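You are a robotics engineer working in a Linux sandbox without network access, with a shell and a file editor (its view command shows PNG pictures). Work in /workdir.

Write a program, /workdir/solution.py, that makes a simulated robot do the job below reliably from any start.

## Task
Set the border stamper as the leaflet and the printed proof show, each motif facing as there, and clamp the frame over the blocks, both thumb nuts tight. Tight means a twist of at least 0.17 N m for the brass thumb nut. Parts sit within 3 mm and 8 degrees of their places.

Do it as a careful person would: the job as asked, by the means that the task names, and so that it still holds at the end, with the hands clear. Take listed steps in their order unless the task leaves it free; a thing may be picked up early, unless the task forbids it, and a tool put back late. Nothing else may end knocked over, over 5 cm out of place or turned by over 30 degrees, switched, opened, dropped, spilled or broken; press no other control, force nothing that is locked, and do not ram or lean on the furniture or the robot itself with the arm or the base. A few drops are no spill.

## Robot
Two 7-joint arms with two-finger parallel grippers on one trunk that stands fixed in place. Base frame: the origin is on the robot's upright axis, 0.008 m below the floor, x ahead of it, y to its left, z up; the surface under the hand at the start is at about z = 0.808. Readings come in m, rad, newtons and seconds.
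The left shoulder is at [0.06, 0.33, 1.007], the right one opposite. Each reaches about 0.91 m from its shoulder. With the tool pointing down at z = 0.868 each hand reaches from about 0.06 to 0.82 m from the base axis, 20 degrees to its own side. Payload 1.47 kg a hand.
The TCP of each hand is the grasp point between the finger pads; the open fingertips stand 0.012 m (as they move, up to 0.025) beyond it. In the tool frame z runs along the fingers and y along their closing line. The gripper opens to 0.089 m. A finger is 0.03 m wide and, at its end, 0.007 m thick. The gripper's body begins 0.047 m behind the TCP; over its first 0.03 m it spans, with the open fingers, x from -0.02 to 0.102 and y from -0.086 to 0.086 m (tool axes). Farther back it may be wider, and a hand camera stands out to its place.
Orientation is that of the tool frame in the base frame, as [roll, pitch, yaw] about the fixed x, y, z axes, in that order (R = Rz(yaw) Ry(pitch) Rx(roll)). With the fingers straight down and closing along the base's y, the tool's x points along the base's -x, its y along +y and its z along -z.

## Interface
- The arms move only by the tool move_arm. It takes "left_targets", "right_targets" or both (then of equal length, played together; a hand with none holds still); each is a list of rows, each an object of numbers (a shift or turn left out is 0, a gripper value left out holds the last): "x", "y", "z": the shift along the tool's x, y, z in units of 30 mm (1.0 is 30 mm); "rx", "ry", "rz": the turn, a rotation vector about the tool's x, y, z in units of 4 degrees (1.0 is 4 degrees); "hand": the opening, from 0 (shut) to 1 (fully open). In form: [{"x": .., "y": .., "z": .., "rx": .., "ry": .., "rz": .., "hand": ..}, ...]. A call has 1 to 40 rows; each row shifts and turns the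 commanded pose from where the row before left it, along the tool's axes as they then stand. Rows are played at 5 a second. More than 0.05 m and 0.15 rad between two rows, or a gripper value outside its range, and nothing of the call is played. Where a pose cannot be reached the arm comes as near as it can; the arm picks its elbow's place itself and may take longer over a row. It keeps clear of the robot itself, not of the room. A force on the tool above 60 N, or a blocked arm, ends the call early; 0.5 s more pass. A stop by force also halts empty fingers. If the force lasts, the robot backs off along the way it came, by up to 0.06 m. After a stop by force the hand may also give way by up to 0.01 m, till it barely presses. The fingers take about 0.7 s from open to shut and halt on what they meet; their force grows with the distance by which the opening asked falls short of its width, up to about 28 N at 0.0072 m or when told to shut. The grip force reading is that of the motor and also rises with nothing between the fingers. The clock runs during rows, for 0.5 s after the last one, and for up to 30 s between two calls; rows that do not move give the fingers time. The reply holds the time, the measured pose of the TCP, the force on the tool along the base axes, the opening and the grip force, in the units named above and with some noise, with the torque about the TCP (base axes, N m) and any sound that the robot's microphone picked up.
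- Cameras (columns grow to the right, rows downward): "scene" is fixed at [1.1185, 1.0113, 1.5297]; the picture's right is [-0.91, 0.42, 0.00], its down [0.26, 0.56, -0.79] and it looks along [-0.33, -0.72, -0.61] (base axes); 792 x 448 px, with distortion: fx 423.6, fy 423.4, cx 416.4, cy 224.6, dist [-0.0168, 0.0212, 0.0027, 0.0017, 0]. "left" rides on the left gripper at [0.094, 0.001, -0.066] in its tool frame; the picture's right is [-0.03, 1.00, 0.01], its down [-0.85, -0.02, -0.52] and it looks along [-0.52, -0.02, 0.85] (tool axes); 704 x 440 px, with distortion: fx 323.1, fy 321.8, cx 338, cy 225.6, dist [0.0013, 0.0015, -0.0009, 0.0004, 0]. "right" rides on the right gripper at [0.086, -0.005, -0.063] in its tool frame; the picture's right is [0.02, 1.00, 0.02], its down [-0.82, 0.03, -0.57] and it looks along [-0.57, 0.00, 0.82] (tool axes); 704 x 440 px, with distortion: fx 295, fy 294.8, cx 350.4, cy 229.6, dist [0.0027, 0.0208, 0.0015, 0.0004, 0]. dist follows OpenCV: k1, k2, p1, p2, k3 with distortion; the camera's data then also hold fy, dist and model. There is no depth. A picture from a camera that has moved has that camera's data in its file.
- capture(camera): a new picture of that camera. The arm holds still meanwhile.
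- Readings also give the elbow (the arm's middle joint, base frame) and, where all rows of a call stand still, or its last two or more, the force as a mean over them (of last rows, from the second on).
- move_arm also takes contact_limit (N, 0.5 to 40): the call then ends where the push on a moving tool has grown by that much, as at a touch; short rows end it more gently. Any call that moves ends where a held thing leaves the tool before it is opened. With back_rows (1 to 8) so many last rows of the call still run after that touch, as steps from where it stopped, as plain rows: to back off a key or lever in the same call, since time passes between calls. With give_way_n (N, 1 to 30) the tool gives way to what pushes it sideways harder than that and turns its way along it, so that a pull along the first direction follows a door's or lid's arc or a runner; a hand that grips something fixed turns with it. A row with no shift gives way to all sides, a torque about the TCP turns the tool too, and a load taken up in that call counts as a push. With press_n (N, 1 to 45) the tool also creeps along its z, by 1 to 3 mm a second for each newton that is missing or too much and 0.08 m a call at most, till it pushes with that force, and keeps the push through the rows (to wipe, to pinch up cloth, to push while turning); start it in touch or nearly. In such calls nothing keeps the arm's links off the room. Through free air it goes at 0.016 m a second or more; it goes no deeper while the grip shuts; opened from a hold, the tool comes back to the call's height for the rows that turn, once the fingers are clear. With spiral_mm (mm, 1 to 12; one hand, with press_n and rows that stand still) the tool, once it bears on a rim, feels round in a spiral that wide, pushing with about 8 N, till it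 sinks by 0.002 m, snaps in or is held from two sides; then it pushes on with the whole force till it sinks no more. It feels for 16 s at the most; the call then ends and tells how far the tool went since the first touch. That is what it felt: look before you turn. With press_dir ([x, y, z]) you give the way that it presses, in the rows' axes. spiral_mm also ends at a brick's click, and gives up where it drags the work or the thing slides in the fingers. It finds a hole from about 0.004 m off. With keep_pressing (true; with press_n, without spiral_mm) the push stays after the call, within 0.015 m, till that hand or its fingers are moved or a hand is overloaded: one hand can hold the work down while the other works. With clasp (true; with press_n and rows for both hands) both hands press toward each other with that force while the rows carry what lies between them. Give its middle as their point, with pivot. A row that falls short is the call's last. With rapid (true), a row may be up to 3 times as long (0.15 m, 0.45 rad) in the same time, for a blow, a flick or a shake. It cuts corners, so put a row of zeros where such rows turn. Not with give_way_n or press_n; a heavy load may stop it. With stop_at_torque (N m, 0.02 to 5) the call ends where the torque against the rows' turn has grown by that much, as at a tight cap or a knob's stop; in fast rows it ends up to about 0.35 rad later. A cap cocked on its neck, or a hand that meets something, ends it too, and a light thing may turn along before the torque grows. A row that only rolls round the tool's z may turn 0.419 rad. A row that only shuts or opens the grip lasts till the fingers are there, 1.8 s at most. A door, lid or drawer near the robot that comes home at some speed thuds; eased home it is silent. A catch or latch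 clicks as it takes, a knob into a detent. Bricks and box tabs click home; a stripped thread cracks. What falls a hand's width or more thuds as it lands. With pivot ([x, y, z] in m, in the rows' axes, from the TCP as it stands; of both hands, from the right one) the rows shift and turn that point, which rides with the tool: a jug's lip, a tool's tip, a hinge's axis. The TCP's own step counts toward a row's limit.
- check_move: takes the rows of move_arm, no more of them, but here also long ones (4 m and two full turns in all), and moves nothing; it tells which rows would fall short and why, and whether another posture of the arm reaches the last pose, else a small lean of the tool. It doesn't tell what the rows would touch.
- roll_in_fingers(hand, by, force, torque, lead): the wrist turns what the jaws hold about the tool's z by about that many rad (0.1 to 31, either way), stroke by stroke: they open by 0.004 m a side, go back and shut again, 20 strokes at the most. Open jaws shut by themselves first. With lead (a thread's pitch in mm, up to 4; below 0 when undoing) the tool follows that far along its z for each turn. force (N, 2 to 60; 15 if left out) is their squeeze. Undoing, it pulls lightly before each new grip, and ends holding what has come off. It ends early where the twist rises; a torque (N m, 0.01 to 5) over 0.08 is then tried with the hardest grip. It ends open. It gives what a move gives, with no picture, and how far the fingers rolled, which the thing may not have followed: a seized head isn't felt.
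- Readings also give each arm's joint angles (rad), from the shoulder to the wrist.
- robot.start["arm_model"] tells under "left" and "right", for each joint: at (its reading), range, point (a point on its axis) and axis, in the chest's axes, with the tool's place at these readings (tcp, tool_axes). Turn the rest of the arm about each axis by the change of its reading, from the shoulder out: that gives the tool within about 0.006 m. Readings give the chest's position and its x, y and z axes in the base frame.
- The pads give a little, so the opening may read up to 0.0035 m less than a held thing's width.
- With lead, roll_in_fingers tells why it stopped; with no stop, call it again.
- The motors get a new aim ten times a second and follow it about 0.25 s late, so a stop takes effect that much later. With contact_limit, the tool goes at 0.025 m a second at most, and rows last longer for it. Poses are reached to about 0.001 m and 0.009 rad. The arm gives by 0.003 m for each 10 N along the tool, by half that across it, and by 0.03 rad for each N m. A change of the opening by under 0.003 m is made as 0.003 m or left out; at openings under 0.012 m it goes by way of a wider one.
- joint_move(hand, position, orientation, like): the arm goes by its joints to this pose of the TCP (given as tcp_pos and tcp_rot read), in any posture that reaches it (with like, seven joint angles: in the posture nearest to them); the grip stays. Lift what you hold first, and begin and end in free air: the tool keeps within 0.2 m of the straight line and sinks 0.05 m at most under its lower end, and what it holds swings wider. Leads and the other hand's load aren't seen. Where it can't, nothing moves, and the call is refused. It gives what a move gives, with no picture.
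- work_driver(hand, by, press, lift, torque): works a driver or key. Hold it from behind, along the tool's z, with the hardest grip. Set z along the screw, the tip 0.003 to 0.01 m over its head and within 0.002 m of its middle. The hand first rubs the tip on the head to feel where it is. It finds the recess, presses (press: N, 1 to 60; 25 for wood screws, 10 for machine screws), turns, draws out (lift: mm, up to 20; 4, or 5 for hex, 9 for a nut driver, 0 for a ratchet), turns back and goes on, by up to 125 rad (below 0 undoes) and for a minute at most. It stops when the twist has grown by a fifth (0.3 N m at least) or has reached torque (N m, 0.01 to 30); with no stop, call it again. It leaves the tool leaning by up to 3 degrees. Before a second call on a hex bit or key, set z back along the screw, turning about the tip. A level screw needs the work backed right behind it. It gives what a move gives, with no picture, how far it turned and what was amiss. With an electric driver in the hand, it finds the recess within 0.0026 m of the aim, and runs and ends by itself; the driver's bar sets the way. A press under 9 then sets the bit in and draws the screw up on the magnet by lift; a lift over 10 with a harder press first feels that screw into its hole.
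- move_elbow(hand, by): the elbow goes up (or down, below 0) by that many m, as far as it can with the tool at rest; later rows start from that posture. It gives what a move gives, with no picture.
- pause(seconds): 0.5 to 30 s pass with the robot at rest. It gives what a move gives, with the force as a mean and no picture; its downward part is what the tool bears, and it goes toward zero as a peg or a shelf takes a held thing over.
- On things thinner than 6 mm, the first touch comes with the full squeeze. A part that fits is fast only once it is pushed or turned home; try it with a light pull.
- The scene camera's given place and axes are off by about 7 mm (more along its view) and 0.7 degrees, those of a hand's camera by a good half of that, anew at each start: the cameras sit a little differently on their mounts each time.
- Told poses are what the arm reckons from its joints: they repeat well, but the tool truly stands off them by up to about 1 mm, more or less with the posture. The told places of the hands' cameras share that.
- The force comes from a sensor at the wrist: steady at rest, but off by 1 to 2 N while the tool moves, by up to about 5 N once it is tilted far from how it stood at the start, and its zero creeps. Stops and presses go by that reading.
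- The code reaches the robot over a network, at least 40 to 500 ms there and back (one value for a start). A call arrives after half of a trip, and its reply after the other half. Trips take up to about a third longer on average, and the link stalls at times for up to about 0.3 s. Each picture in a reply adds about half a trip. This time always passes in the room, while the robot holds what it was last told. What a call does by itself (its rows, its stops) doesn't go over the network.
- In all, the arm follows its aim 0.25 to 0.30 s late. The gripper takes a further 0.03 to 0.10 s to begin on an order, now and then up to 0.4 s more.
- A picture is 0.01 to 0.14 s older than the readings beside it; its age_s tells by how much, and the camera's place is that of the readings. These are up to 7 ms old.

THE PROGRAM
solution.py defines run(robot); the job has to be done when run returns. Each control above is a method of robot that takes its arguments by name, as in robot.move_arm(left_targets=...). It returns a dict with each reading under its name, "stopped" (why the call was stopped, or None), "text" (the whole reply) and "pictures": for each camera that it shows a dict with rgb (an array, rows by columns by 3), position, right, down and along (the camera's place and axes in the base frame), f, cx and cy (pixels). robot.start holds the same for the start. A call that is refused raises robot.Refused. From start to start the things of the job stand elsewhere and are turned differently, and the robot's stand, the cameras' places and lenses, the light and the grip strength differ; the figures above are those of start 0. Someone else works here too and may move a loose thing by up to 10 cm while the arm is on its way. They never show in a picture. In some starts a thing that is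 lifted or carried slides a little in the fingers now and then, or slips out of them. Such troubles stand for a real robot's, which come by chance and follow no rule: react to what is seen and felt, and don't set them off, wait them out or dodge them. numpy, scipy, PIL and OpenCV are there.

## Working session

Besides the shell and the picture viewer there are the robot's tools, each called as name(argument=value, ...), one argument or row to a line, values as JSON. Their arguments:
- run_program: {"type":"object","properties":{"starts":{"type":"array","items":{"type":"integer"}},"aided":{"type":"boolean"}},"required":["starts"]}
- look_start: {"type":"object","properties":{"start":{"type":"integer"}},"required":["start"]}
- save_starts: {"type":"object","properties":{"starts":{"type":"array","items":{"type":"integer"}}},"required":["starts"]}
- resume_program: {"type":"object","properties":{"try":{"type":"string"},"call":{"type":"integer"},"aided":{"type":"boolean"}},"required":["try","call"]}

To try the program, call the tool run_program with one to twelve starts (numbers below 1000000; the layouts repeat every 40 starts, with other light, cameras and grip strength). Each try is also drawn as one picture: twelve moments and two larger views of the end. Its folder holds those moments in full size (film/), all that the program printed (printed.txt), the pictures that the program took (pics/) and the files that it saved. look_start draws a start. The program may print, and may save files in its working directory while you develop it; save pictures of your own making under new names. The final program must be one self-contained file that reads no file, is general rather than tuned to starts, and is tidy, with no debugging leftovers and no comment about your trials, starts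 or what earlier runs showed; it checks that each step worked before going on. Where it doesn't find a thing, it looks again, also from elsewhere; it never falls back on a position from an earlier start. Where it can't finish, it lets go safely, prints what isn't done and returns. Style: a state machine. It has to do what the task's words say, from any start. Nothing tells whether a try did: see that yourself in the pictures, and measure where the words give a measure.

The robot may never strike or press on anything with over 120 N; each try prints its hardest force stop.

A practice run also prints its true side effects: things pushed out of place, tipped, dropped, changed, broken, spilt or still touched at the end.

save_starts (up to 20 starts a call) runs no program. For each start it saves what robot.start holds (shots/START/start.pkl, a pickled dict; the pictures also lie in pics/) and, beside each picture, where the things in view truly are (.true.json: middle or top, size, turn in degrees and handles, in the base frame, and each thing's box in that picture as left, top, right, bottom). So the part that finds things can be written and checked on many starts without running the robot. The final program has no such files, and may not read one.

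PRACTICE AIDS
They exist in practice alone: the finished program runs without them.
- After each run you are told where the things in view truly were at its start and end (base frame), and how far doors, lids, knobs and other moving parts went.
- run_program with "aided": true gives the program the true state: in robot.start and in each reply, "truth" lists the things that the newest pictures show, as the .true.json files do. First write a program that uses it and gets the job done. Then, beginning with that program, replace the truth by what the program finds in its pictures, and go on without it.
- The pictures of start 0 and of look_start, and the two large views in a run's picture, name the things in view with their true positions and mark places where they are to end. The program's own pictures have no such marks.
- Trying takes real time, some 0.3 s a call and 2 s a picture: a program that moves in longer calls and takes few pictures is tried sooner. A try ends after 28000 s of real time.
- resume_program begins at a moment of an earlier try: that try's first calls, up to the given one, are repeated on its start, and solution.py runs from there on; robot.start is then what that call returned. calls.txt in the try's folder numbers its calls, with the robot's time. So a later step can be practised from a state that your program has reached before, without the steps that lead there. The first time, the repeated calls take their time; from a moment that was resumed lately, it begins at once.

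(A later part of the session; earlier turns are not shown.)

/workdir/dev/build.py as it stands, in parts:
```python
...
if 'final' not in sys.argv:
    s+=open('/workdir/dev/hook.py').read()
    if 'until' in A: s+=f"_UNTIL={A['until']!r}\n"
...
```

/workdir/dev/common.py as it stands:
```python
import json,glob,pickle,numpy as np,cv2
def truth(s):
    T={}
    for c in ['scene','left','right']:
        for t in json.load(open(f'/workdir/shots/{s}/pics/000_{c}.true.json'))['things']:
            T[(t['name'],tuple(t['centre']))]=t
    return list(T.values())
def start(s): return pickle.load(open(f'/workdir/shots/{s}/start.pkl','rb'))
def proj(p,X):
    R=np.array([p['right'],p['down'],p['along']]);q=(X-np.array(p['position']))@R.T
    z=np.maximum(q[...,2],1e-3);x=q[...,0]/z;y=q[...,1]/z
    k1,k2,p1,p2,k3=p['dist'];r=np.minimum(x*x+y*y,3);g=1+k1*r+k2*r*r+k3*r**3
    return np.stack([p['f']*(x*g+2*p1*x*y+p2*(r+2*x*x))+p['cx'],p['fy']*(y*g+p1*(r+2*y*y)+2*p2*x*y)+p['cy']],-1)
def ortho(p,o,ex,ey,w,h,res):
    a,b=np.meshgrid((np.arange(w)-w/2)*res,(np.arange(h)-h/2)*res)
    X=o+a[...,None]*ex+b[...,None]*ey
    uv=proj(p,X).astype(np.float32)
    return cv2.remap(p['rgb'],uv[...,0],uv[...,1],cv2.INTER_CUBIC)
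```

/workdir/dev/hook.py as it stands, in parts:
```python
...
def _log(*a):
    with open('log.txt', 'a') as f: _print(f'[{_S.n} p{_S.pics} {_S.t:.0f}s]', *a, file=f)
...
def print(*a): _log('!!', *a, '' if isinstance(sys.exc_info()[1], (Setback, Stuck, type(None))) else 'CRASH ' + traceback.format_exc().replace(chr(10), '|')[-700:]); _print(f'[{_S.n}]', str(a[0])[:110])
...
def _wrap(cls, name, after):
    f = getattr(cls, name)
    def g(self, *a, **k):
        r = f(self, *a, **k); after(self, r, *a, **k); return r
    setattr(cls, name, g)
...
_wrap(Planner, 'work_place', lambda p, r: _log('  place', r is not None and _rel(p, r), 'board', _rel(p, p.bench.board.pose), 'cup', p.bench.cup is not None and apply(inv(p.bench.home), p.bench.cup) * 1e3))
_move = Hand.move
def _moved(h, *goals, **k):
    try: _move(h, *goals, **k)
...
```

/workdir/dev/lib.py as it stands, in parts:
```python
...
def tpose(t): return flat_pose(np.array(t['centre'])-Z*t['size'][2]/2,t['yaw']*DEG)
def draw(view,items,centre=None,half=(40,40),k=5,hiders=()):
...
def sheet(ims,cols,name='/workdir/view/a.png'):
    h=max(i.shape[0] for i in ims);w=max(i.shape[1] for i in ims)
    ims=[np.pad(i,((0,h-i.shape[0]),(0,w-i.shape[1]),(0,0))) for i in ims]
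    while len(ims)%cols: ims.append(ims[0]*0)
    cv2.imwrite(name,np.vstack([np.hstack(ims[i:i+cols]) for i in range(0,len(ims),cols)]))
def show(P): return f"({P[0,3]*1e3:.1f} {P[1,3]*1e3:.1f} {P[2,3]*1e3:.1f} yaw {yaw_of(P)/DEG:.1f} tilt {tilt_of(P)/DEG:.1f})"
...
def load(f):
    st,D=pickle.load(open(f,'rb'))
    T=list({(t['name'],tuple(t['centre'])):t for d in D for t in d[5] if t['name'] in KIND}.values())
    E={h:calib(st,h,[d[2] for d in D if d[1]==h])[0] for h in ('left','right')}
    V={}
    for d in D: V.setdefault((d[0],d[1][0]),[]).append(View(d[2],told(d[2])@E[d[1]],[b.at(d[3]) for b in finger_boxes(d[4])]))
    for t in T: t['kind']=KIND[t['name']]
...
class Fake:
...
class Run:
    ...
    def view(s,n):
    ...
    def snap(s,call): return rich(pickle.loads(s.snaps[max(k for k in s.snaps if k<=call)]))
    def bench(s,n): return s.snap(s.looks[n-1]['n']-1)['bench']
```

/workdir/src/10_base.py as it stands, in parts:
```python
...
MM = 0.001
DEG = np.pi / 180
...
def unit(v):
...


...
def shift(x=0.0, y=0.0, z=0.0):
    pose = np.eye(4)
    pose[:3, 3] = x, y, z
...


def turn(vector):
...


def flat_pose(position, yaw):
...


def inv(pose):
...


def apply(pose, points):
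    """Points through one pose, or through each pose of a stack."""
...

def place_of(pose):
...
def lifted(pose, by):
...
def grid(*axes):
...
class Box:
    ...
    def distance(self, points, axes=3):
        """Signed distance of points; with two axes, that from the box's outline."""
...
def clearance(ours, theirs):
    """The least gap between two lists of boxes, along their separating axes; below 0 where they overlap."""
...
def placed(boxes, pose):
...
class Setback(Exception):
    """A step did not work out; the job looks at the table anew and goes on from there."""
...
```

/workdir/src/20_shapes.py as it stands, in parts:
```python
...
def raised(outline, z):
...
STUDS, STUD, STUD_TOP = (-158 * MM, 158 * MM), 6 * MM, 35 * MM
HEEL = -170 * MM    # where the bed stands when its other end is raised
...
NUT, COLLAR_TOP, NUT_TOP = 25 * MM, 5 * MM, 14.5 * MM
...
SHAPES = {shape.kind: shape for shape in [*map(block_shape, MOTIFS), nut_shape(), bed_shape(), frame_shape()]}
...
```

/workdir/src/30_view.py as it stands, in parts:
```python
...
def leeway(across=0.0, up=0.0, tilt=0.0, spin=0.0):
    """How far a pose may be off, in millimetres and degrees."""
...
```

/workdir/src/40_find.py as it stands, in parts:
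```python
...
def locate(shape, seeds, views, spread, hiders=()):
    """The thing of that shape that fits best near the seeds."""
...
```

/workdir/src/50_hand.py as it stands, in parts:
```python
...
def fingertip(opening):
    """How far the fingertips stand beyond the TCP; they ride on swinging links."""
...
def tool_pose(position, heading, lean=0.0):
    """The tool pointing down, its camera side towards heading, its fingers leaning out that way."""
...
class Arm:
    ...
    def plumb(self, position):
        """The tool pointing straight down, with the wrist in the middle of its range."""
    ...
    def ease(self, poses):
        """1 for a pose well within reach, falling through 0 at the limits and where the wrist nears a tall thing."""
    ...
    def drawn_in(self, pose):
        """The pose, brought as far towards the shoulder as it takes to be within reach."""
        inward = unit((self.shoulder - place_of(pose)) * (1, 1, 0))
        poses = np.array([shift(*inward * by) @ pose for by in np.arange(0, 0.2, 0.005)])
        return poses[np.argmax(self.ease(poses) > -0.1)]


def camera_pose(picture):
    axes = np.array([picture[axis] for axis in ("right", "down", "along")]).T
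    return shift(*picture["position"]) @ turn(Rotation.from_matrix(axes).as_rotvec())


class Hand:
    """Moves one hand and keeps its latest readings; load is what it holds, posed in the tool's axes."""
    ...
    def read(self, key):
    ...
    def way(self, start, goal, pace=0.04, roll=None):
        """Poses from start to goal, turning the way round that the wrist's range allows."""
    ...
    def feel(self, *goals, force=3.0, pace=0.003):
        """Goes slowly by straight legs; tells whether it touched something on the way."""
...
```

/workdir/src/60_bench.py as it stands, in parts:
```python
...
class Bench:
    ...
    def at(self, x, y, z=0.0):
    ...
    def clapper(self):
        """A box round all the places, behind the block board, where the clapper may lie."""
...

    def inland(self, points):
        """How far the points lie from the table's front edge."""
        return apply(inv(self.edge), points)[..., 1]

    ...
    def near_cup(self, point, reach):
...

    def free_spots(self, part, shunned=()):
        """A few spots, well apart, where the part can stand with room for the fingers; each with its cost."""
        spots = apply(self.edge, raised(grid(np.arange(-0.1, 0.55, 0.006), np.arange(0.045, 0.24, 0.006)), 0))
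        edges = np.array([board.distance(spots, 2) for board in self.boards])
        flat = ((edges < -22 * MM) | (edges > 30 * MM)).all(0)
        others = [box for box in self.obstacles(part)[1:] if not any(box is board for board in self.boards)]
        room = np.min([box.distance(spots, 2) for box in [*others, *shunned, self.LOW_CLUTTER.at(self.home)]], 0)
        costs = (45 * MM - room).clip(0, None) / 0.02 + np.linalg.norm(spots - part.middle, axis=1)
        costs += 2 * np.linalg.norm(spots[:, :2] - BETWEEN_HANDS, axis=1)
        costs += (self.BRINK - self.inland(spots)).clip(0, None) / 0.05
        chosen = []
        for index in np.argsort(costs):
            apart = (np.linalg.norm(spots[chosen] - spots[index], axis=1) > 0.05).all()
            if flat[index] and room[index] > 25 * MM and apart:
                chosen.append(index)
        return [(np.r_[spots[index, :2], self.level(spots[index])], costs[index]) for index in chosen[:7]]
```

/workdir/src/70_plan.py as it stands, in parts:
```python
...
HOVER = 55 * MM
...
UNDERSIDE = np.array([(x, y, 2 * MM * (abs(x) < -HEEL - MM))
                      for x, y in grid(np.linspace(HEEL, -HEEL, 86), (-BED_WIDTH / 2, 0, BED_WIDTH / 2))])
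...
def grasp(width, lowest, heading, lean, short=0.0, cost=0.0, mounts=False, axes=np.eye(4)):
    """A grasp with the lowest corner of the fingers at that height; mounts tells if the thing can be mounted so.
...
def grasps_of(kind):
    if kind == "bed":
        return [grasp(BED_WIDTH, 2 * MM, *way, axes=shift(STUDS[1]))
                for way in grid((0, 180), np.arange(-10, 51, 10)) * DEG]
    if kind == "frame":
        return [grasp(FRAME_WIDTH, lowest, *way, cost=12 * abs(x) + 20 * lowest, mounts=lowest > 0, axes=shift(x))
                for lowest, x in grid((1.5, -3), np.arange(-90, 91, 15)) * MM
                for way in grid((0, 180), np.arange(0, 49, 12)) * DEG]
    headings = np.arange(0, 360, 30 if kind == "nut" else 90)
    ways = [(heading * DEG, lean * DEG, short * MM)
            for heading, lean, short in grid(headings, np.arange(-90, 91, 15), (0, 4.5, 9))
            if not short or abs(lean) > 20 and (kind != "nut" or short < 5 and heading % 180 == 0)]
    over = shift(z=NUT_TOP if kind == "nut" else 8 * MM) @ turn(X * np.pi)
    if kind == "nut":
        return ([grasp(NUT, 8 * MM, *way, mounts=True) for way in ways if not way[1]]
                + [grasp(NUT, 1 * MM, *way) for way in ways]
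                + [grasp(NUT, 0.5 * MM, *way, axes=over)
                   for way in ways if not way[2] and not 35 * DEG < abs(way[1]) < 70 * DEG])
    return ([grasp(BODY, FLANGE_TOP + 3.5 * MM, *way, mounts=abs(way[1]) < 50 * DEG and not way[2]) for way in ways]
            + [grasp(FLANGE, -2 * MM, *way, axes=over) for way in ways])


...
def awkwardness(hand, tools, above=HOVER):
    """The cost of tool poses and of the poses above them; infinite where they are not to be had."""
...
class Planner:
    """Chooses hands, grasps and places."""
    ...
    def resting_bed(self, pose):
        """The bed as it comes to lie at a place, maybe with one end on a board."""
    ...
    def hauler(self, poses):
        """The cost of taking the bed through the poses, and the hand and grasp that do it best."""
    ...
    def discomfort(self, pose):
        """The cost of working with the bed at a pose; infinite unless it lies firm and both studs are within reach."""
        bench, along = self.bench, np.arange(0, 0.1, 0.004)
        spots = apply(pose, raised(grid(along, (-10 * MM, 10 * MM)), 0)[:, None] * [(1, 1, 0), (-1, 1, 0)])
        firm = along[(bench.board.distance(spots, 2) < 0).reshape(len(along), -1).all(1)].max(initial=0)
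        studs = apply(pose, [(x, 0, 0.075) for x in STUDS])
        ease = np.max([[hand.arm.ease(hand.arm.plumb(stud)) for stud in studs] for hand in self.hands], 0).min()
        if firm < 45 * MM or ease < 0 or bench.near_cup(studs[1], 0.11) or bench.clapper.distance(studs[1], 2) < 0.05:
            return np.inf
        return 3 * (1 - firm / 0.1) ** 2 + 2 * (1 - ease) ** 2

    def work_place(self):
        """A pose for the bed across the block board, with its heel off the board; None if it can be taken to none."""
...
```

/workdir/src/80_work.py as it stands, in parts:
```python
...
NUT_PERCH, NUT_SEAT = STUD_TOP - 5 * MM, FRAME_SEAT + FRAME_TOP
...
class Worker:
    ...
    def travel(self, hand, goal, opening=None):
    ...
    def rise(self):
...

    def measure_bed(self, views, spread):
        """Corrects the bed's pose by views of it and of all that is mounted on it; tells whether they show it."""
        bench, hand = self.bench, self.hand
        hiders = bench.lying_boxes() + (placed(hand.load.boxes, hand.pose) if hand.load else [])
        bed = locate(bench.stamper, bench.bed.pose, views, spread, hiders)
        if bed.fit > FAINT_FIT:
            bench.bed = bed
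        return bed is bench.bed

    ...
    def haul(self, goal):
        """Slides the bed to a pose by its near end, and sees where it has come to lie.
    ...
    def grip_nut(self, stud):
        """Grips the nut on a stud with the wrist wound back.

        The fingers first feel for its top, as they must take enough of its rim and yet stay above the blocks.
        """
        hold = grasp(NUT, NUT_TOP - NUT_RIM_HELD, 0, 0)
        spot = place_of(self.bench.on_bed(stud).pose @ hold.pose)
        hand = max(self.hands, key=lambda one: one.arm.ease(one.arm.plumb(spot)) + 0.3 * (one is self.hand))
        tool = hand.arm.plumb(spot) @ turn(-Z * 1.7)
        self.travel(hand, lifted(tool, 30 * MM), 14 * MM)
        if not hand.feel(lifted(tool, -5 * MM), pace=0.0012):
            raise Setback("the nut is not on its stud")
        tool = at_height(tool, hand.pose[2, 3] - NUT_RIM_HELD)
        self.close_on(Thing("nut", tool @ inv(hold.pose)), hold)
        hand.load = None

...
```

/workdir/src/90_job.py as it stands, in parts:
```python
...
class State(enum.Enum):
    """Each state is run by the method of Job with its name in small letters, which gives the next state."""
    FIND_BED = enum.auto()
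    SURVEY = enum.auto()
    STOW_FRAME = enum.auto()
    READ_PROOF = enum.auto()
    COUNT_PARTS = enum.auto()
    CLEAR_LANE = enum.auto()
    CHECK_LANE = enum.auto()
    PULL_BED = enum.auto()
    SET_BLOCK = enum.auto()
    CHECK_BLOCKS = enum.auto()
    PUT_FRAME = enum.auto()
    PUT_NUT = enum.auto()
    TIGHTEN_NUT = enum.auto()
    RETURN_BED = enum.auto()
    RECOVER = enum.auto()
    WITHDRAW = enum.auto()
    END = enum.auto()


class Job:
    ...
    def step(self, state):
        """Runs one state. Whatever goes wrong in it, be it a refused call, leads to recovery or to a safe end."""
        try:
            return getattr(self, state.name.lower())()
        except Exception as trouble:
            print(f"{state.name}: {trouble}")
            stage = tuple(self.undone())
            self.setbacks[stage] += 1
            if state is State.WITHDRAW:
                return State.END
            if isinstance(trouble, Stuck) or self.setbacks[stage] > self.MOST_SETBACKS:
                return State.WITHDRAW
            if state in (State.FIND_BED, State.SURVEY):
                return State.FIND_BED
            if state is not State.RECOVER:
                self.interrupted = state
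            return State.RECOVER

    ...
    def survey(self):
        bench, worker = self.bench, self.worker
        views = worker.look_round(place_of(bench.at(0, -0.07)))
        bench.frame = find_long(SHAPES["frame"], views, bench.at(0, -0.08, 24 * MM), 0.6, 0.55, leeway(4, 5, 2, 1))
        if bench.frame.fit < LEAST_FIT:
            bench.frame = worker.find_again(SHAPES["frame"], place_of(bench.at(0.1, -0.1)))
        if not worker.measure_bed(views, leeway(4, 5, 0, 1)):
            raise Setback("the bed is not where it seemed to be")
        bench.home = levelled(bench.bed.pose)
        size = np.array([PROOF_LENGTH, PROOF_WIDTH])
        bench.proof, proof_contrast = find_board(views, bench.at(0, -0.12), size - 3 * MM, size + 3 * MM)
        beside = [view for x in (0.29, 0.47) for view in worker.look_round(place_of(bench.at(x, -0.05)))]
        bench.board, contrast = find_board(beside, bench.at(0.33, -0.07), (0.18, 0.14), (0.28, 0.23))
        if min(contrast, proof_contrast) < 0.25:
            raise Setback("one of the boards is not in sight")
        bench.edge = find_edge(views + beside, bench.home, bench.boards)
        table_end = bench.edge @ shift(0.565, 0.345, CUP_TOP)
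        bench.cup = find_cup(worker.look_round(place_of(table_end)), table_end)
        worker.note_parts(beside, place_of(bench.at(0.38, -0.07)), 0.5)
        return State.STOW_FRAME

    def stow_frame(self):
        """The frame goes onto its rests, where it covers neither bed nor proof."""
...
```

```bash
cd /workdir/dev; cat > t.py <<'E'
from lib import *
R=Run('066_start36')
V=[R.view(n) for n in (7,8,9)]
T=[t for t in R.looks[7]['truth'] if t['name']=='stamper bed'][0];P=tpose(T);print(T)
b=R.bench(20)
if (P[:3,0]@b.home[:3,0])<0: P=P@turn(Z*np.pi)
sh=SHAPES['bed']
for z in range(-6,5):
    f=locate(sh,lifted(P,z*MM),V,leeway(3,0,0,.5))
    print(z,show(inv(P)@f.pose),round(f.fit,3),[show(inv(P)@locate(sh,lifted(P,z*MM),[v],leeway(3,0,0,.5)).pose) for v in V] if z==0 else '')
for v in V: print(place_of(inv(P)@v.camera))
sheet([draw(v,[(sh,P)],place_of(P),(220,70),3) for v in V],1)
for p in b.loose:
    c=apply(p.pose,Z*(.0145 if p.kind=='nut' else .023)/2)
    t=min([t for L in R.looks[:18] for t in L['truth']],key=lambda t:np.linalg.norm(t['centre']-c));print(p.kind,(c-t['centre'])*1e3,t['tilt'])
E
timeout 200 python t.py
```

```text
{'name': 'stamper bed', 'centre': [0.816, 0.143, 0.825], 'size': [0.35, 0.056, 0.035], 'yaw': -134.0, 'tilt': 0, 'foot_top_z': [0.808, 0.843]}
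-6 (-1.9 1.7 -6.0 yaw 0.3 tilt 0.0) 0.533 
-5 (-2.5 1.3 -5.0 yaw 0.3 tilt 0.0) 0.567 
-4 (-2.8 0.8 -4.0 yaw 0.3 tilt 0.0) 0.591 
-3 (-2.7 0.5 -3.0 yaw 0.3 tilt 0.0) 0.601 
-2 (-2.5 0.2 -2.0 yaw 0.3 tilt 0.0) 0.601 
-1 (-2.1 -0.0 -1.0 yaw 0.3 tilt 0.0) 0.588 
0 (-2.0 -0.2 -0.0 yaw 0.2 tilt 0.0) 0.563 ['(-2.0 -0.2 0.0 yaw 0.3 tilt 0.0)', '(-2.1 -1.9 -0.0 yaw 0.4 tilt 0.0)', '(-1.9 0.1 0.0 yaw 0.2 tilt 0.0)']
1 (-1.8 -0.4 1.0 yaw 0.2 tilt 0.0) 0.532 
2 (-1.6 -0.6 2.0 yaw 0.2 tilt 0.0) 0.494 
3 (-1.3 -0.8 3.0 yaw 0.2 tilt 0.0) 0.457 
4 (-1.0 -1.0 4.0 yaw 0.2 tilt 0.0) 0.422 
[-0.0007 -0.0703  0.2909]
[-0.0267 -0.1896  0.2642]
[ 0.1191 -0.0489  0.2634]
nut [-1.4833 -0.2654 -3.5091] 0
nut [ 0.887  -0.5761 -3.5091] 0
diamond [ 0.6452  0.1877 -3.259 ] 0
leaf [-1.2074  0.754  -4.259 ] 0
diamond [ 0.9639  1.5843 -1.9383] 21
leaf [ 0.0704  3.0658 -4.2591] 0
leaf [ 1.4316  0.3535 -2.4936] 25
flower [ 0.5119  0.6258 -3.259 ] 0
leaf [-0.67    1.2281 -3.259 ] 0
flower [-1.6418  0.391  -4.259 ] 0
heart [ 0.5404  1.8424 -3.259 ] 0
```

View /workdir/view/a.png

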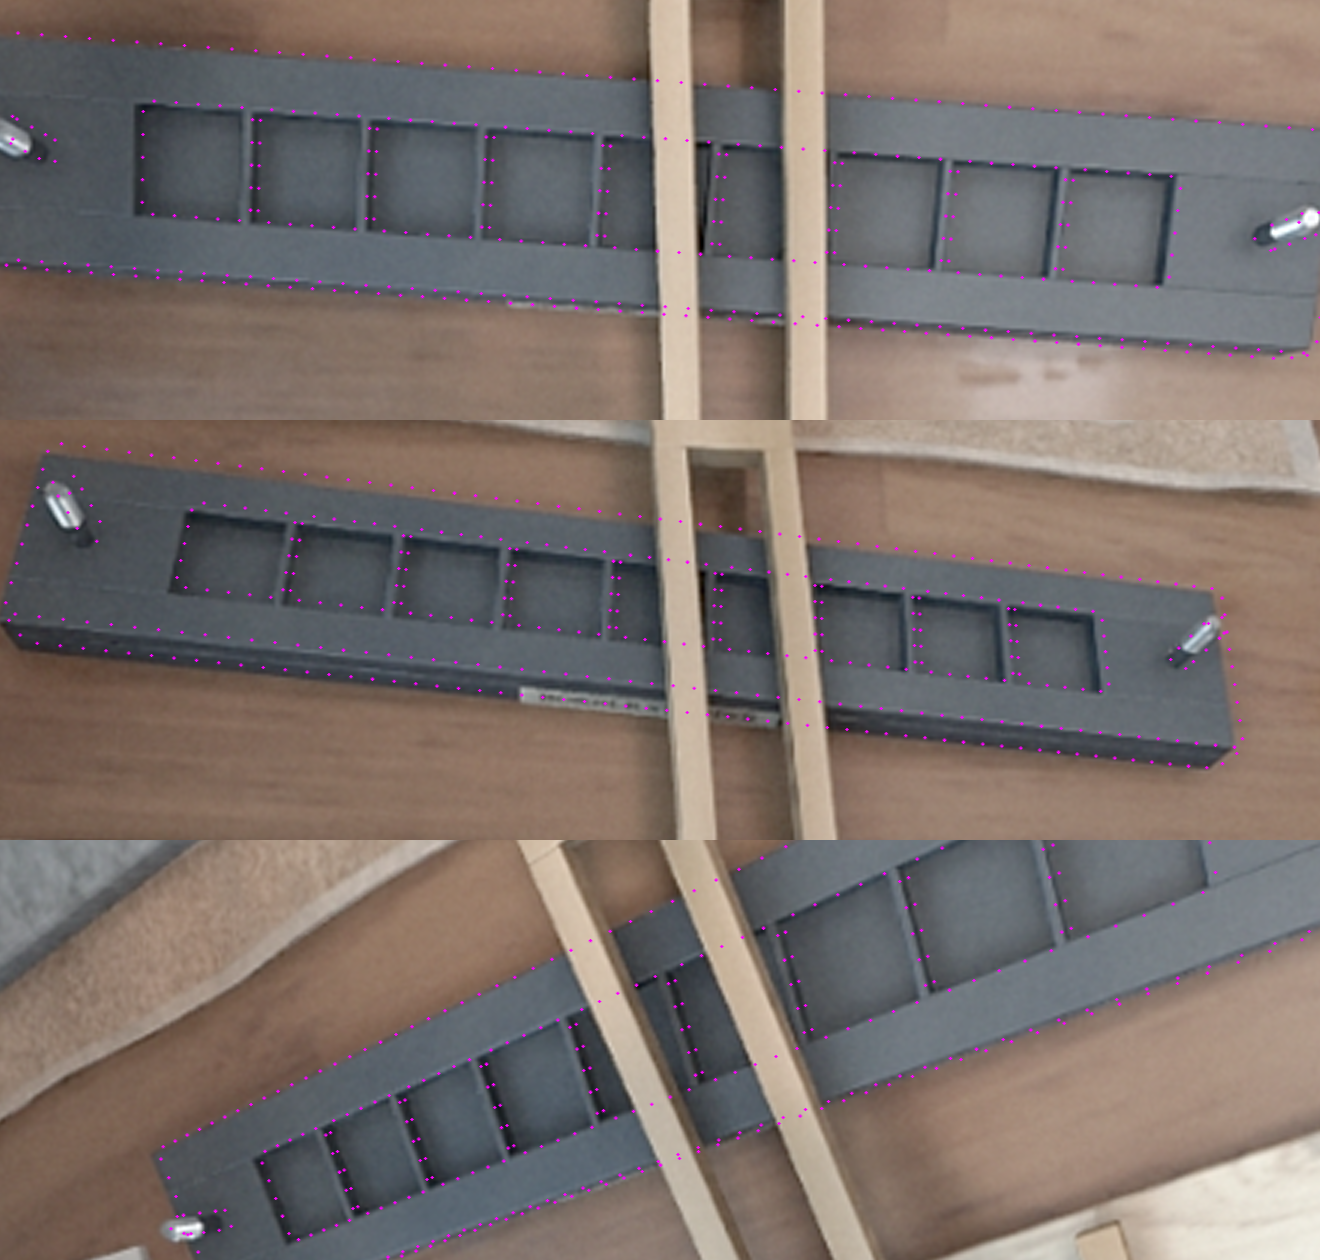

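```bash
cd /workdir/dev; grep -n "def planner_of" -A14 t_cup.py; cat > t.py <<'E'
from lib import *
import collections
def planner_of(name):
    R=Run(name);d=R.snap(10**6);st=dict(start(0));st.update(pickle.load(open(R.d+'start.pkl','rb')))
    return R,d,st
E
sed -n 1,30p t_cup.py; cat map.py | head -40
```

```text
2:def planner_of(name,call=None):
3-    R=Run(name); b=R.snap(call or max(R.snaps))['bench']
4-    st=dict(start(0)); st['arm_model']=pickle.load(open(R.d+'start.pkl','rb'))['arm_model']
5-    H=[Hand(Fake(st),h) for h in('left','right')]
6-    return b,H,Planner(b,H)
7-rng=np.random.default_rng(1)
8-for name in ('063_start28','063_start84','063_start94'):
9-    b,H,P=planner_of(name); b.loose=[]; w=P.work_place(); b.bed.pose=P.resting_bed(w)
10-    for d in (.062,.072,.085,.1):
11-        out=''
12-        for k in range(10):
13-            a=rng.uniform(-170,-50)*DEG; p=b.cup+b.edge[:3,:3]@(d*np.cos(a),d*np.sin(a),0)
14-            t=Thing('heart',flat_pose(p,rng.uniform(0,6.3))); b.loose=[t]
15-            goals=P.seats('heart',{4:Thing('heart',flat_pose((0,0,POCKET_FLOOR),0))})
16-            r=P.transfer(t,goals,H[0],stop_tilts=(0,))
from lib import *
def planner_of(name,call=None):
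    R=Run(name); b=R.snap(call or max(R.snaps))['bench']
    st=dict(start(0)); st['arm_model']=pickle.load(open(R.d+'start.pkl','rb'))['arm_model']
    H=[Hand(Fake(st),h) for h in('left','right')]
    return b,H,Planner(b,H)
rng=np.random.default_rng(1)
for name in ('063_start28','063_start84','063_start94'):
    b,H,P=planner_of(name); b.loose=[]; w=P.work_place(); b.bed.pose=P.resting_bed(w)
    for d in (.062,.072,.085,.1):
        out=''
        for k in range(10):
            a=rng.uniform(-170,-50)*DEG; p=b.cup+b.edge[:3,:3]@(d*np.cos(a),d*np.sin(a),0)
            t=Thing('heart',flat_pose(p,rng.uniform(0,6.3))); b.loose=[t]
            goals=P.seats('heart',{4:Thing('heart',flat_pose((0,0,POCKET_FLOOR),0))})
            r=P.transfer(t,goals,H[0],stop_tilts=(0,))
            out+='D' if r and r.place.key is not None else 's' if r else 'a' if P.aside(t,H[0],[Box(x.pose,x.low-.03,x.high+.03) for x in t.boxes]) else '-'
        print(name,d,out,flush=True)
from common import *
o=[]
for s in [0,3,7,10,13,15,19,24,27,20,22,26]:
    T=truth(s);st=start(s)
    bed=[t for t in T if t['name']=='stamper bed'][0]
    a=np.radians(bed['yaw']);u=np.array([np.cos(a),np.sin(a),0]);v=np.array([-u[1],u[0],0]);c=np.array(bed['centre']);c[2]=bed['foot_top_z'][0]+0.005
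    O=c+0.2*u-0.04*v;res=0.0018
    im=ortho(st['pictures']['scene'],O,u,-v,620,380,res)[...,::-1].copy()
    for y,col in((.33,(0,255,0)),(-.33,(0,0,255))):
        d=np.array([.06,y,0])-O
        cv2.circle(im,(int(310+d@u/res),int(190-d@v/res)),int(.70/res),col,1)
    cv2.putText(im,str(s),(5,20),0,.7,(0,255,255),2);o.append(im)
cv2.imwrite('/workdir/view/a.png',np.vstack([np.hstack(o[i:i+3]) for i in range(0,12,3)]))
```

View /workdir/runs/066_start35/pics/000_scene.png

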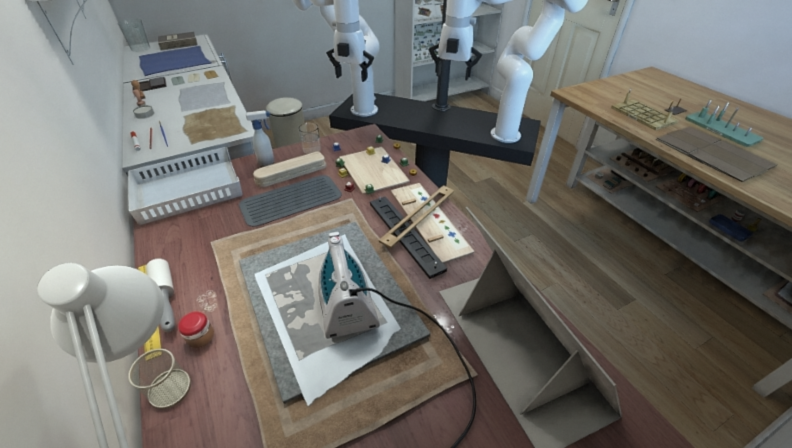

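```bash
cd /workdir/dev; cat >> lib.py <<'E'
def planner_of(name,call=None):
    R=Run(name); b=R.snap(call or max(R.snaps))['bench']
    st=dict(start(0)); st['arm_model']=pickle.load(open(R.d+'start.pkl','rb'))['arm_model']
    H=[Hand(Fake(st),h) for h in('left','right')]
    return b,H,Planner(b,H)
E
cat > t.py <<'E'
from lib import *
b,H,P=planner_of('066_start35')
print(show(b.home),b.board.low,b.board.high,show(inv(b.home)@b.board.pose),show(inv(b.home)@b.proof.pose),show(inv(b.home)@b.edge))
along=np.arange(0,.1,.004)
rows=[]
for x,y,yaw in grid(np.arange(0.1, 0.26, 0.012), np.arange(-0.064, 0.025, 0.008), np.arange(-39, 13, 3) * DEG):
    pose=b.home@flat_pose((x,y,0),yaw)@shift(-HEEL)
    heel=b.board.distance(apply(pose,UNDERSIDE[:3]),2).min()
    if heel<.02: continue
    spots = apply(pose, raised(grid(along, (-10 * MM, 10 * MM)), 0)[:, None] * [(1, 1, 0), (-1, 1, 0)])
    firm = along[(b.board.distance(spots, 2) < 0).reshape(len(along), -1).all(1)].max(initial=0)
    studs = apply(pose, [(x, 0, 0.075) for x in STUDS])
    E=np.array([[hand.arm.ease(hand.arm.plumb(stud)) for stud in studs] for hand in H])
    if firm<.04: continue
    rows.append((E.max(0).min(),x,y,yaw/DEG,heel,firm,np.linalg.norm((studs[1]-b.cup)[:2]),b.clapper.distance(studs[1],2),clearance(placed(SHAPES["bed"].boxes, pose), [b.proof])))
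rows=np.array(rows);rows=rows[np.argsort(-rows[:,0])]
print('ease x y yaw heel firm cup clap proof')
print(rows[(rows[:,4]>.038)&(rows[:,2]>-.025)][:6]);print(rows[(rows[:,4]>.038)&(rows[:,8]>.004)&(rows[:,6]>.11)&(rows[:,7]>.05)][:8]);print(rows[(rows[:,8]>.004)&(rows[:,6]>.11)&(rows[:,7]>.05)][:8])
print(HEEL,STUDS)
E
timeout 300 python t.py; grep -n "HEEL\b" ../src/[12]*.py
```

```text
(851.8 151.4 793.9 yaw -130.5 tilt 0.0) [-0.1202 -0.0841  0.    ] [0.1202 0.0841 0.008 ] (345.8 -70.1 0.0 yaw -4.3 tilt 0.0) (24.3 -98.0 0.0 yaw -5.9 tilt 0.0) (-5.8 -207.9 0.0 yaw -1.6 tilt 0.0)
ease x y yaw heel firm cup clap proof
[[ -0.2037   0.184   -0.024  -15.       0.0394   0.096    0.1977   0.1466   0.0058]
 [ -0.2109   0.172   -0.024  -33.       0.0431   0.052    0.3053   0.2404   0.    ]
 [ -0.2174   0.184   -0.024  -12.       0.0408   0.096    0.1808   0.1299   0.0072]
 [ -0.2214   0.172   -0.024  -30.       0.0444   0.076    0.2882   0.2257   0.    ]
 [ -0.2314   0.184   -0.024   -9.       0.0423   0.096    0.1642   0.113    0.0085]
 [ -0.2324   0.172   -0.024  -27.       0.0457   0.096    0.2711   0.2106   0.    ]]
[[ -0.2037   0.184   -0.024  -15.       0.0394   0.096    0.1977   0.1466   0.0058]
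 [ -0.2174   0.184   -0.024  -12.       0.0408   0.096    0.1808   0.1299   0.0072]
 [ -0.2314   0.184   -0.024   -9.       0.0423   0.096    0.1642   0.113    0.0085]
 [ -0.2457   0.184   -0.024   -6.       0.0437   0.096    0.148    0.096    0.0098]
 [ -0.2603   0.184   -0.024   -3.       0.044    0.096    0.1324   0.0789   0.0096]
 [ -0.2752   0.184   -0.024    0.       0.0425   0.096    0.1178   0.0617   0.0094]
 [ -0.2954   0.172   -0.024  -12.       0.0528   0.096    0.1861   0.1299   0.0047]
 [ -0.3093   0.172   -0.024   -9.       0.0542   0.096    0.1698   0.113    0.0067]]
[[ -0.0796   0.196   -0.024  -27.       0.0218   0.096    0.2618   0.2106   0.0047]
 [ -0.0915   0.196   -0.024  -24.       0.0232   0.096    0.2447   0.1951   0.0059]
 [ -0.1039   0.196   -0.024  -21.       0.0246   0.096    0.2275   0.1793   0.007 ]
 [ -0.1169   0.196   -0.024  -18.       0.026    0.096    0.2103   0.1631   0.008 ]
 [ -0.1187   0.208   -0.024   -3.       0.02     0.088    0.1218   0.0789   0.012 ]
 [ -0.1302   0.196   -0.024  -15.       0.0274   0.096    0.1932   0.1466   0.0089]
 [ -0.1439   0.196   -0.024  -12.       0.0289   0.096    0.1762   0.1299   0.0097]
 [ -0.158    0.196   -0.024   -9.       0.0303   0.096    0.1593   0.113    0.0104]]
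-0.17 (-0.158, 0.158)
../src/20_shapes.py:84:HEEL = -170 * MM    # where the bed stands when its other end is raised
```

```bash
cd /workdir/dev; cat > t_reach.py <<'E'
from lib import *
import os
names={}
for f in sorted(glob.glob('/workdir/runs/0[5-9]*/snap.pkl')):
    n=f.split('/')[-2];names[int(n.split('start')[1])%40]=n
for k,n in sorted(names.items()):
    if len(sys.argv)>1 and str(k) not in sys.argv[1:]: continue
    try:
        R=Run(n);call=min(c for c in R.snaps if R.snap(c)['state'] not in('SURVEY','STOW_FRAME','FEEL_TABLE') or c==max(R.snaps))
        b,H,P=planner_of(n,call)
        if not hasattr(b,'edge'): b.edge=b.at(0,-.22)
        w=P.work_place()
    except Exception as e: print(n,repr(e));continue
    if w is None: print(n,'None');continue
    studs = apply(w, [(x, 0, 0.075) for x in STUDS])
    E=np.array([[hand.arm.ease(tool_pose(stud,np.arctan2(*(stud-hand.arm.shoulder)[1::-1]))) for stud in studs] for hand in H]).max(0)
    hc=P.hauler(P.haul(b.bed.pose,w))[0]
    b.bed.pose=P.resting_bed(w)
    G=np.array([g.pose for g in grasps_of('nut') if np.isfinite(g.seating)])
    c=[min(awkwardness(h,b.bed.pose@shift(s,0,NUT_PERCH)@G).min() for h in H) for s in STUDS]
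    print(k,n,show(inv(b.home)@w@shift(HEEL))[:-9],E.round(2),np.round(c,2),round(hc,2),flush=True)
E
timeout 560 python t_reach.py
```

```text
0 053_start80 (148.0 -0.0 0.0 yaw -15.0  [0.71 1.  ] [0.21 0.  ] 0.27
1 064_start121 (160.0 0.0 0.0 yaw -3.0  [1. 1.] [0. 0.] 0.15
2 063_start82 (124.0 -0.0 0.0 yaw 3.0  [0.44 0.62] [0.41 0.25] 9.67
3 053_start83 (148.0 0.0 0.0 yaw -18.0  [0.96 1.  ] [0.06 0.  ] 0.21
4 063_start84 (184.0 0.0 0.0 yaw -21.0  [1. 1.] [0. 0.] 1.95
5 063_start85 (148.0 0.0 0.0 yaw 3.0  [0.9 1. ] [0.09 0.  ] 9.26
6 060_start86 (160.0 0.0 0.0 yaw -24.0  [1. 1.] [0. 0.] 0.23
7 053_start87 (148.0 -8.0 0.0 yaw -18.0  [0.58 1.  ] [0.29 0.  ] 0.25
8 053_start88 (160.0 0.0 0.0 yaw -30.0  [1. 1.] [0. 0.] 0.23
9 060_start89 (148.0 0.0 0.0 yaw -6.0  [1. 1.] [0.03 0.  ] 0.18
10 060_start90 (184.0 8.0 0.0 yaw 3.0  [0.77 1.  ] [0.15 0.  ] 0.59
11 060_start91 (136.0 0.0 0.0 yaw -15.0  [1. 1.] [0. 0.] 0.17
14 064_start94 (172.0 -8.0 0.0 yaw -24.0  [0.93 1.  ] [0.08 0.  ] 0.23
15 064_start95 (196.0 0.0 0.0 yaw -27.0  [1. 1.] [0. 0.] 0.23
19 050_start59 (172.0 -0.0 0.0 yaw -18.0  [1. 1.] [0. 0.] 0.22
20 053_start60 (184.0 -8.0 0.0 yaw -3.0  [0.39 1.  ] [0.49 0.  ] 0.5
21 053_start61 (184.0 -0.0 0.0 yaw -15.0  [1. 1.] [0. 0.] 0.19
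22 064_start102 (172.0 -0.0 0.0 yaw -6.0  [1. 1.] [0. 0.] 0.15
23 063_start103 (196.0 16.0 0.0 yaw 0.0  [1. 1.] [0.02 0.  ] 6.91
26 050_start66 (148.0 0.0 0.0 yaw -12.0  [1. 1.] [0. 0.] 0.22
27 050_start67 (184.0 -0.0 0.0 yaw 0.0  [1. 1.] [0. 0.] 0.23
28 064_start28 (172.0 -0.0 0.0 yaw -6.0  [1. 1.] [0.05 0.  ] 0.23
33 062_start33 (148.0 0.0 0.0 yaw -30.0  [1. 1.] [0.04 0.  ] 0.22
066_start35 None
36 066_start36 (208.0 -8.0 0.0 yaw -9.0  [0.59 1.  ] [0.29 0.  ] 0.66
```

```bash
cd /workdir; python - <<'E'
import re
def sub(f,a,b):
    s=open(f).read(); assert s.count(a)==1,(f,a,s.count(a)); open(f,'w').write(s.replace(a,b))
sub('src/50_hand.py','''        return poses[np.argmax(self.ease(poses) > -0.1)]
''','''        return poses[np.argmax(self.ease(poses) > -0.1)]

    def leant_in(self, pose, pivot):
        """The pose, leant about a point towards the shoulder by the few degrees that it takes to be within reach."""
        axis = unit(np.cross(Z, self.shoulder - pivot))
        poses = np.array([shift(*pivot) @ turn(axis * by) @ shift(*-pivot) @ pose for by in np.arange(0, 6, 0.5) * DEG])
        return poses[np.argmax(self.ease(poses) > 0.1)]
''')
sub('src/70_plan.py','''        return ([grasp(NUT, 8 * MM, *way, mounts=True) for way in ways if not way[1]]
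''','''        return ([grasp(NUT, 8 * MM, heading, 0, mounts=True) for heading in headings * DEG]
                + [grasp(NUT, 6 * MM, heading, 8 * DEG, cost=0.4, mounts=True) for heading in headings * DEG]
''')
sub('src/70_plan.py','''        if firm < 45 * MM or ease < 0 or bench.near_cup(studs[1], 0.11) or bench.clapper.distance(studs[1], 2) < 0.05:
            return np.inf
''','''        hemmed_in = bench.near_cup(studs[1], 0.11) or bench.clapper.distance(studs[1], 2) < 0.05
        if firm < 45 * MM or ease < -0.45 or hemmed_in:
            return np.inf
''')
sub('src/80_work.py','''        tool = hand.arm.plumb(spot) @ turn(-Z * 1.7)
''','''        tool = hand.arm.leant_in(hand.arm.plumb(spot), spot - Z * fingertip(NUT)) @ turn(-Z * 1.7)
''')
sub('src/80_work.py','''    def measure_bed(self, views, spread):
''','''    def feel_table(self):
        """Finds the table's height by a touch at a free spot, as the pictures may be some millimetres off."""
        bench, hand, opening = self.bench, self.hand, 14 * MM
        for spot, _ in bench.free_spots():
            tool = hand.arm.plumb(spot + Z * fingertip(opening))
            if hand.arm.ease(lifted(tool, HOVER)) > 0:
                self.travel(hand, lifted(tool, HOVER), opening)
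                touched = hand.feel(lifted(tool, 10 * MM)) or hand.feel(lifted(tool, -10 * MM), pace=0.0012)
                error = hand.pose[2, 3] - tool[2, 3]
                self.rise()
                if touched and abs(error) < 6.5 * MM:
                    bench.lift(error)
                    return
        raise Setback("the table is not where it seemed to be")

    def measure_bed(self, views, spread):
''')
sub('src/60_bench.py','''    def inland(self, points):
''','''    def lift(self, by):
        """Corrects the height of the table and of all that is on it."""
        self.home, self.edge = lifted(self.home, by), lifted(self.edge, by)
        self.proof, self.board = placed(self.boards, shift(z=by))
        for thing in (self.bed, self.frame, *self.loose):
            thing.pose = lifted(thing.pose, by)
        if self.cup is not None:
            self.cup = self.cup + Z * by

    def inland(self, points):
''')
sub('src/60_bench.py','''    def free_spots(self, part, shunned=()):
        """A few spots, well apart, where the part can stand with room for the fingers; each with its cost."""
''','''    def free_spots(self, part=None, shunned=()):
        """A few spots, well apart, where a part can stand with room for the fingers; each with its cost."""
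''')
sub('src/60_bench.py','np.linalg.norm(spots - part.middle, axis=1)','np.linalg.norm(spots - (part or self.bed).middle, axis=1)')
sub('src/90_job.py','''    SURVEY = enum.auto()
''','''    SURVEY = enum.auto()
    FEEL_TABLE = enum.auto()
''')
sub('src/90_job.py','''(State.FIND_BED, State.SURVEY):''','''(State.FIND_BED, State.SURVEY, State.FEEL_TABLE):''')
sub('src/90_job.py','''0.5)
        return State.STOW_FRAME
''','''0.5)
        return State.FEEL_TABLE

    def feel_table(self):
        self.worker.feel_table()
        return State.STOW_FRAME
''')
sub('dev/hook.py','''_move = Hand.move
''','''_BED = []
_wrap(Hand, 'look', lambda h, v: _BED or _BED.extend(t for t in _S.truth if t['name'] == 'stamper bed'))
_wrap(Bench, 'lift', lambda b, r, by: _log('  LIFT', f'{by*1e3:.1f} home {b.home[2,3]*1e3:.1f}', [(t['centre'][2], t['foot_top_z']) for t in _BED], sorted({t['foot_top_z'][0] for t in _S.truth if t['name'] in _KIND and not t['tilt']})))
_move = Hand.move
''')
E
grep -n "class Box" -A22 src/10_base.py; sed -n 75,100p src/20_shapes.py; python dev/build.py
```

```text
118:class Box:
119-    """A box between two corners, given in the axes of a pose."""
120-    pose: np.ndarray
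121-    low: np.ndarray
122-    high: np.ndarray
123-
124-    @classmethod
125-    def slab(cls, length, width, bottom, top, x=0.0, y=0.0):
126-        return cls(np.eye(4), np.array([x - length / 2, y - width / 2, bottom]),
127-                   np.array([x + length / 2, y + width / 2, top]))
128-
129-    def at(self, pose):
130-        return Box(pose @ self.pose, self.low, self.high)
131-
132-    @functools.cached_property
133-    def centre(self):
134-        return apply(self.pose, (self.low + self.high) / 2)
135-
136-    def corners(self):
137-        return apply(self.pose, grid(*zip(self.low, self.high)))
138-
139-    def distance(self, points, axes=3):
140-        """Signed distance of points; with two axes, that from the box's outline."""
    def shown(self, rays):
        """Which edge samples the thing itself leaves in sight along the rays."""
        index = (np.rint(unit(rays) * 6).astype(int) + 6) @ (169, 13, 1)
        return self._sight_table[index, np.arange(len(self.points))]


BED_LENGTH, BED_WIDTH, BED_TOP = 350 * MM, 56 * MM, 15 * MM
POCKETS, POCKET_FLOOR = np.arange(-4, 5) * 30 * MM, 10.5 * MM
STUDS, STUD, STUD_TOP = (-158 * MM, 158 * MM), 6 * MM, 35 * MM
HEEL = -170 * MM    # where the bed stands when its other end is raised
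FLANGE, FLANGE_TOP, BODY, BODY_TOP, BLOCK_TOP = 26 * MM, 5 * MM, 20 * MM, 20.5 * MM, 23 * MM
FRAME_LENGTH, FRAME_WIDTH, FRAME_TOP, WINDOW = 346 * MM, 42 * MM, 8 * MM, (265 * MM, 23 * MM)
NUT, COLLAR_TOP, NUT_TOP = 25 * MM, 5 * MM, 14.5 * MM
BOARD_TOP, REST_TOP = 8 * MM, 16 * MM
PROOF_LENGTH, PROOF_WIDTH = 350 * MM, 105 * MM
CUP_TOP = 95 * MM
TABLE_HEIGHT = 0.8    # roughly; the bed tells the true one


def motif_outlines():
    t = np.linspace(0, 2 * np.pi, 72, endpoint=False)
    heart = np.c_[16 * np.sin(t) ** 3, 13 * np.cos(t) - 5 * np.cos(2 * t) - 2 * np.cos(3 * t) - np.cos(4 * t) + 2.5]
    off = (t + np.pi / 4) % (np.pi / 2) - np.pi / 4
    petals = 5.3 * np.cos(off) + np.sqrt(3.9 ** 2 - (5.3 * np.sin(off)) ** 2)
    half_leaf = np.array([(8.8, 0.1), (0.4, 5), (-1.9, 5.7), (-3.9, 4.7), (-4.8, 2.8), (-4.3, 1), (-9, 1)])
    return {"heart": heart * (0.54, 0.57) * MM,
2415 lines
```

run_program(
  starts=[35,36],
  aided=true,
)

```text
start 35: the program ran to its end; ended at 1824 s after 563 calls; force stops 0; side effects: none; picture: runs/068_start35/film.png
truly, at the start (base frame, m): stamper bed middle [0.852, 0.152, 0.811], turned -131.0 degrees; green leaf block middle [0.501, 0.026, 0.805], turned 141.0 degrees; blue flower block middle [0.492, -0.25, 0.805], turned -49.0 degrees; green leaf block middle [0.592, -0.187, 0.81], turned 179.0 degrees; yellow diamond block middle [0.486, -0.112, 0.813], turned 54.0 degrees; red heart block middle [0.706, -0.094, 0.805], turned 174.0 degrees; yellow diamond block middle [0.639, -0.15, 0.805], turned -122.0 degrees; green leaf block middle [0.701, -0.023, 0.813], turned -132.0 degrees; blue flower block middle [0.518, -0.038, 0.813], turned 175.0 degrees; green leaf block middle [0.383, -0.12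, 0.805], turned -172.0 degrees; clamp frame middle [0.764, 0.167, 0.811], turned 164.0 degrees; brass thumb nut middle [0.408, -0.037, 0.801], turned -77.0 degrees; brass thumb nut middle [0.552, 0.076, 0.801], turned -75.0 degrees; filling cup middle [0.528, -0.336, 0.841], turned 37.0 degrees; block board middle [0.574, -0.065, 0.798], turned -135.0 degrees; trigger middle [0.645, -0.427, 0.943], turned to -0.0 degrees (shut 0.0, open 17.0)
truly, at the end (base frame, m): stamper bed middle [0.853, 0.151, 0.811], turned -131.0 degrees; green leaf block middle [0.892, 0.196, 0.815], turned -131.0 degrees; blue flower block middle [0.912, 0.219, 0.815], turned -130.0 degrees; green leaf block middle [0.813, 0.105, 0.815], turned 49.0 degrees; yellow diamond block middle [0.873, 0.173, 0.815], turned -130.0 degrees; red heart block middle [0.853, 0.15, 0.815], turned -130.0 degrees; yellow diamond block middle [0.833, 0.128, 0.815], turned -130.0 degrees; green leaf block middle [0.774, 0.06, 0.815], turned -131.0 degrees; blue flower block middle [0.794, 0.083, 0.815], turned -41.0 degrees; green leaf block middle [0.932, 0.241, 0.815], turned 49.0 degrees; clamp frame middle [0.854, 0.151, 0.814], turned -131.0 degrees; brass thumb nut middle [0.75, 0.031, 0.825], turned 29.0 degrees; brass thumb nut middle [0.956, 0.27, 0.825], turned -49.0 degrees
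truly, parts that move: trigger turns from 0 (shut) to 17 (open) degrees: -0 at the start, -0 to -0 on the way, -0 at the end; filler flap turns from 0 (shut) to 125 (open) degrees: 0 at the start, 0 to 0 on the way, 0 at the end; spray button slides from 0 (shut) to 5 (open) mm: -0 at the start, -0 to -0 on the way, -0 at the end; steam dial turns from 0 (shut) to 120 (open) degrees: 0 at the start, 0 to 0 on the way, 0 at the end
[151] CLEAR_LANE: the fingers met something on their way to the leaf
[245] SET_BLOCK: the fingers met something on their way to the leaf
[563] The stamper is set and clamped.

start 36: the program ran to its end; ended at 1675 s after 545 calls; force stops 0; side effects: none; picture: runs/068_start36/film.png
truly, at the start (base frame, m): stamper bed middle [0.816, 0.143, 0.825], turned -134.0 degrees; green leaf block middle [0.428, -0.104, 0.827], turned -19.0 degrees; blue flower block middle [0.487, -0.166, 0.827], turned -117.0 degrees; green leaf block middle [0.544, -0.214, 0.824], turned 130.0 degrees; yellow diamond block middle [0.659, -0.044, 0.823], turned 47.0 degrees; red heart block middle [0.476, -0.097, 0.827], turned 116.0 degrees; yellow diamond block middle [0.602, -0.055, 0.827], turned 50.0 degrees; green leaf block middle [0.51, 0.052, 0.82], turned 109.0 degrees; blue flower block middle [0.473, 0.018, 0.82], turned -118.0 degrees; green leaf block middle [0.45, -0.023, 0.82], turned 55.0 degrees; clamp frame middle [0.735, 0.18, 0.825], turned -38.0 degrees; brass thumb nut middle [0.468, -0.23, 0.815], turned 169.0 degrees; brass thumb nut middle [0.361, -0.163, 0.815], turned -123.0 degrees; filling cup middle [0.483, -0.359, 0.855], turned 57.0 degrees; block board middle [0.542, -0.091, 0.812], turned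 -140.0 degrees; trigger middle [0.608, -0.426, 0.957], turned to -0.0 degrees (shut 0.0, open 17.0)
truly, at the end (base frame, m): stamper bed middle [0.816, 0.143, 0.825], turned -134.0 degrees; green leaf block middle [0.899, 0.229, 0.83], turned 46.0 degrees; blue flower block middle [0.754, 0.078, 0.83], turned -44.0 degrees; green leaf block middle [0.733, 0.057, 0.83], turned -134.0 degrees; yellow diamond block middle [0.837, 0.165, 0.83], turned 46.0 degrees; red heart block middle [0.816, 0.143, 0.83], turned -134.0 degrees; yellow diamond block middle [0.795, 0.122, 0.83], turned 46.0 degrees; green leaf block middle [0.858, 0.187, 0.83], turned -134.0 degrees; blue flower block middle [0.878, 0.208, 0.83], turned -134.0 degrees; green leaf block middle [0.774, 0.1, 0.83], turned 46.0 degrees; clamp frame middle [0.816, 0.142, 0.828], turned -134.0 degrees; brass thumb nut middle [0.925, 0.257, 0.839], turned 88.0 degrees; brass thumb nut middle [0.706, 0.029, 0.839], turned 89.0 degrees; trigger middle [0.608, -0.426, 0.957], turned to -0.0 degrees (shut 0.0, open 17.0); filling cup middle [0.483, -0.359, 0.855], turned 57.0 degrees
truly, parts that move: trigger turns from 0 (shut) to 17 (open) degrees: -0 at the start, -0 to -0 on the way, -0 at the end; spray button slides from 0 (shut) to 5 (open) mm: -0 at the start, -0 to -0 on the way, -0 at the end; filler flap turns from 0 (shut) to 125 (open) degrees: 0 at the start, 0 to 0 on the way, 0 at the end
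[179] CLEAR_LANE: the diamond did not go into its place
[545] The stamper is set and clamped.
```

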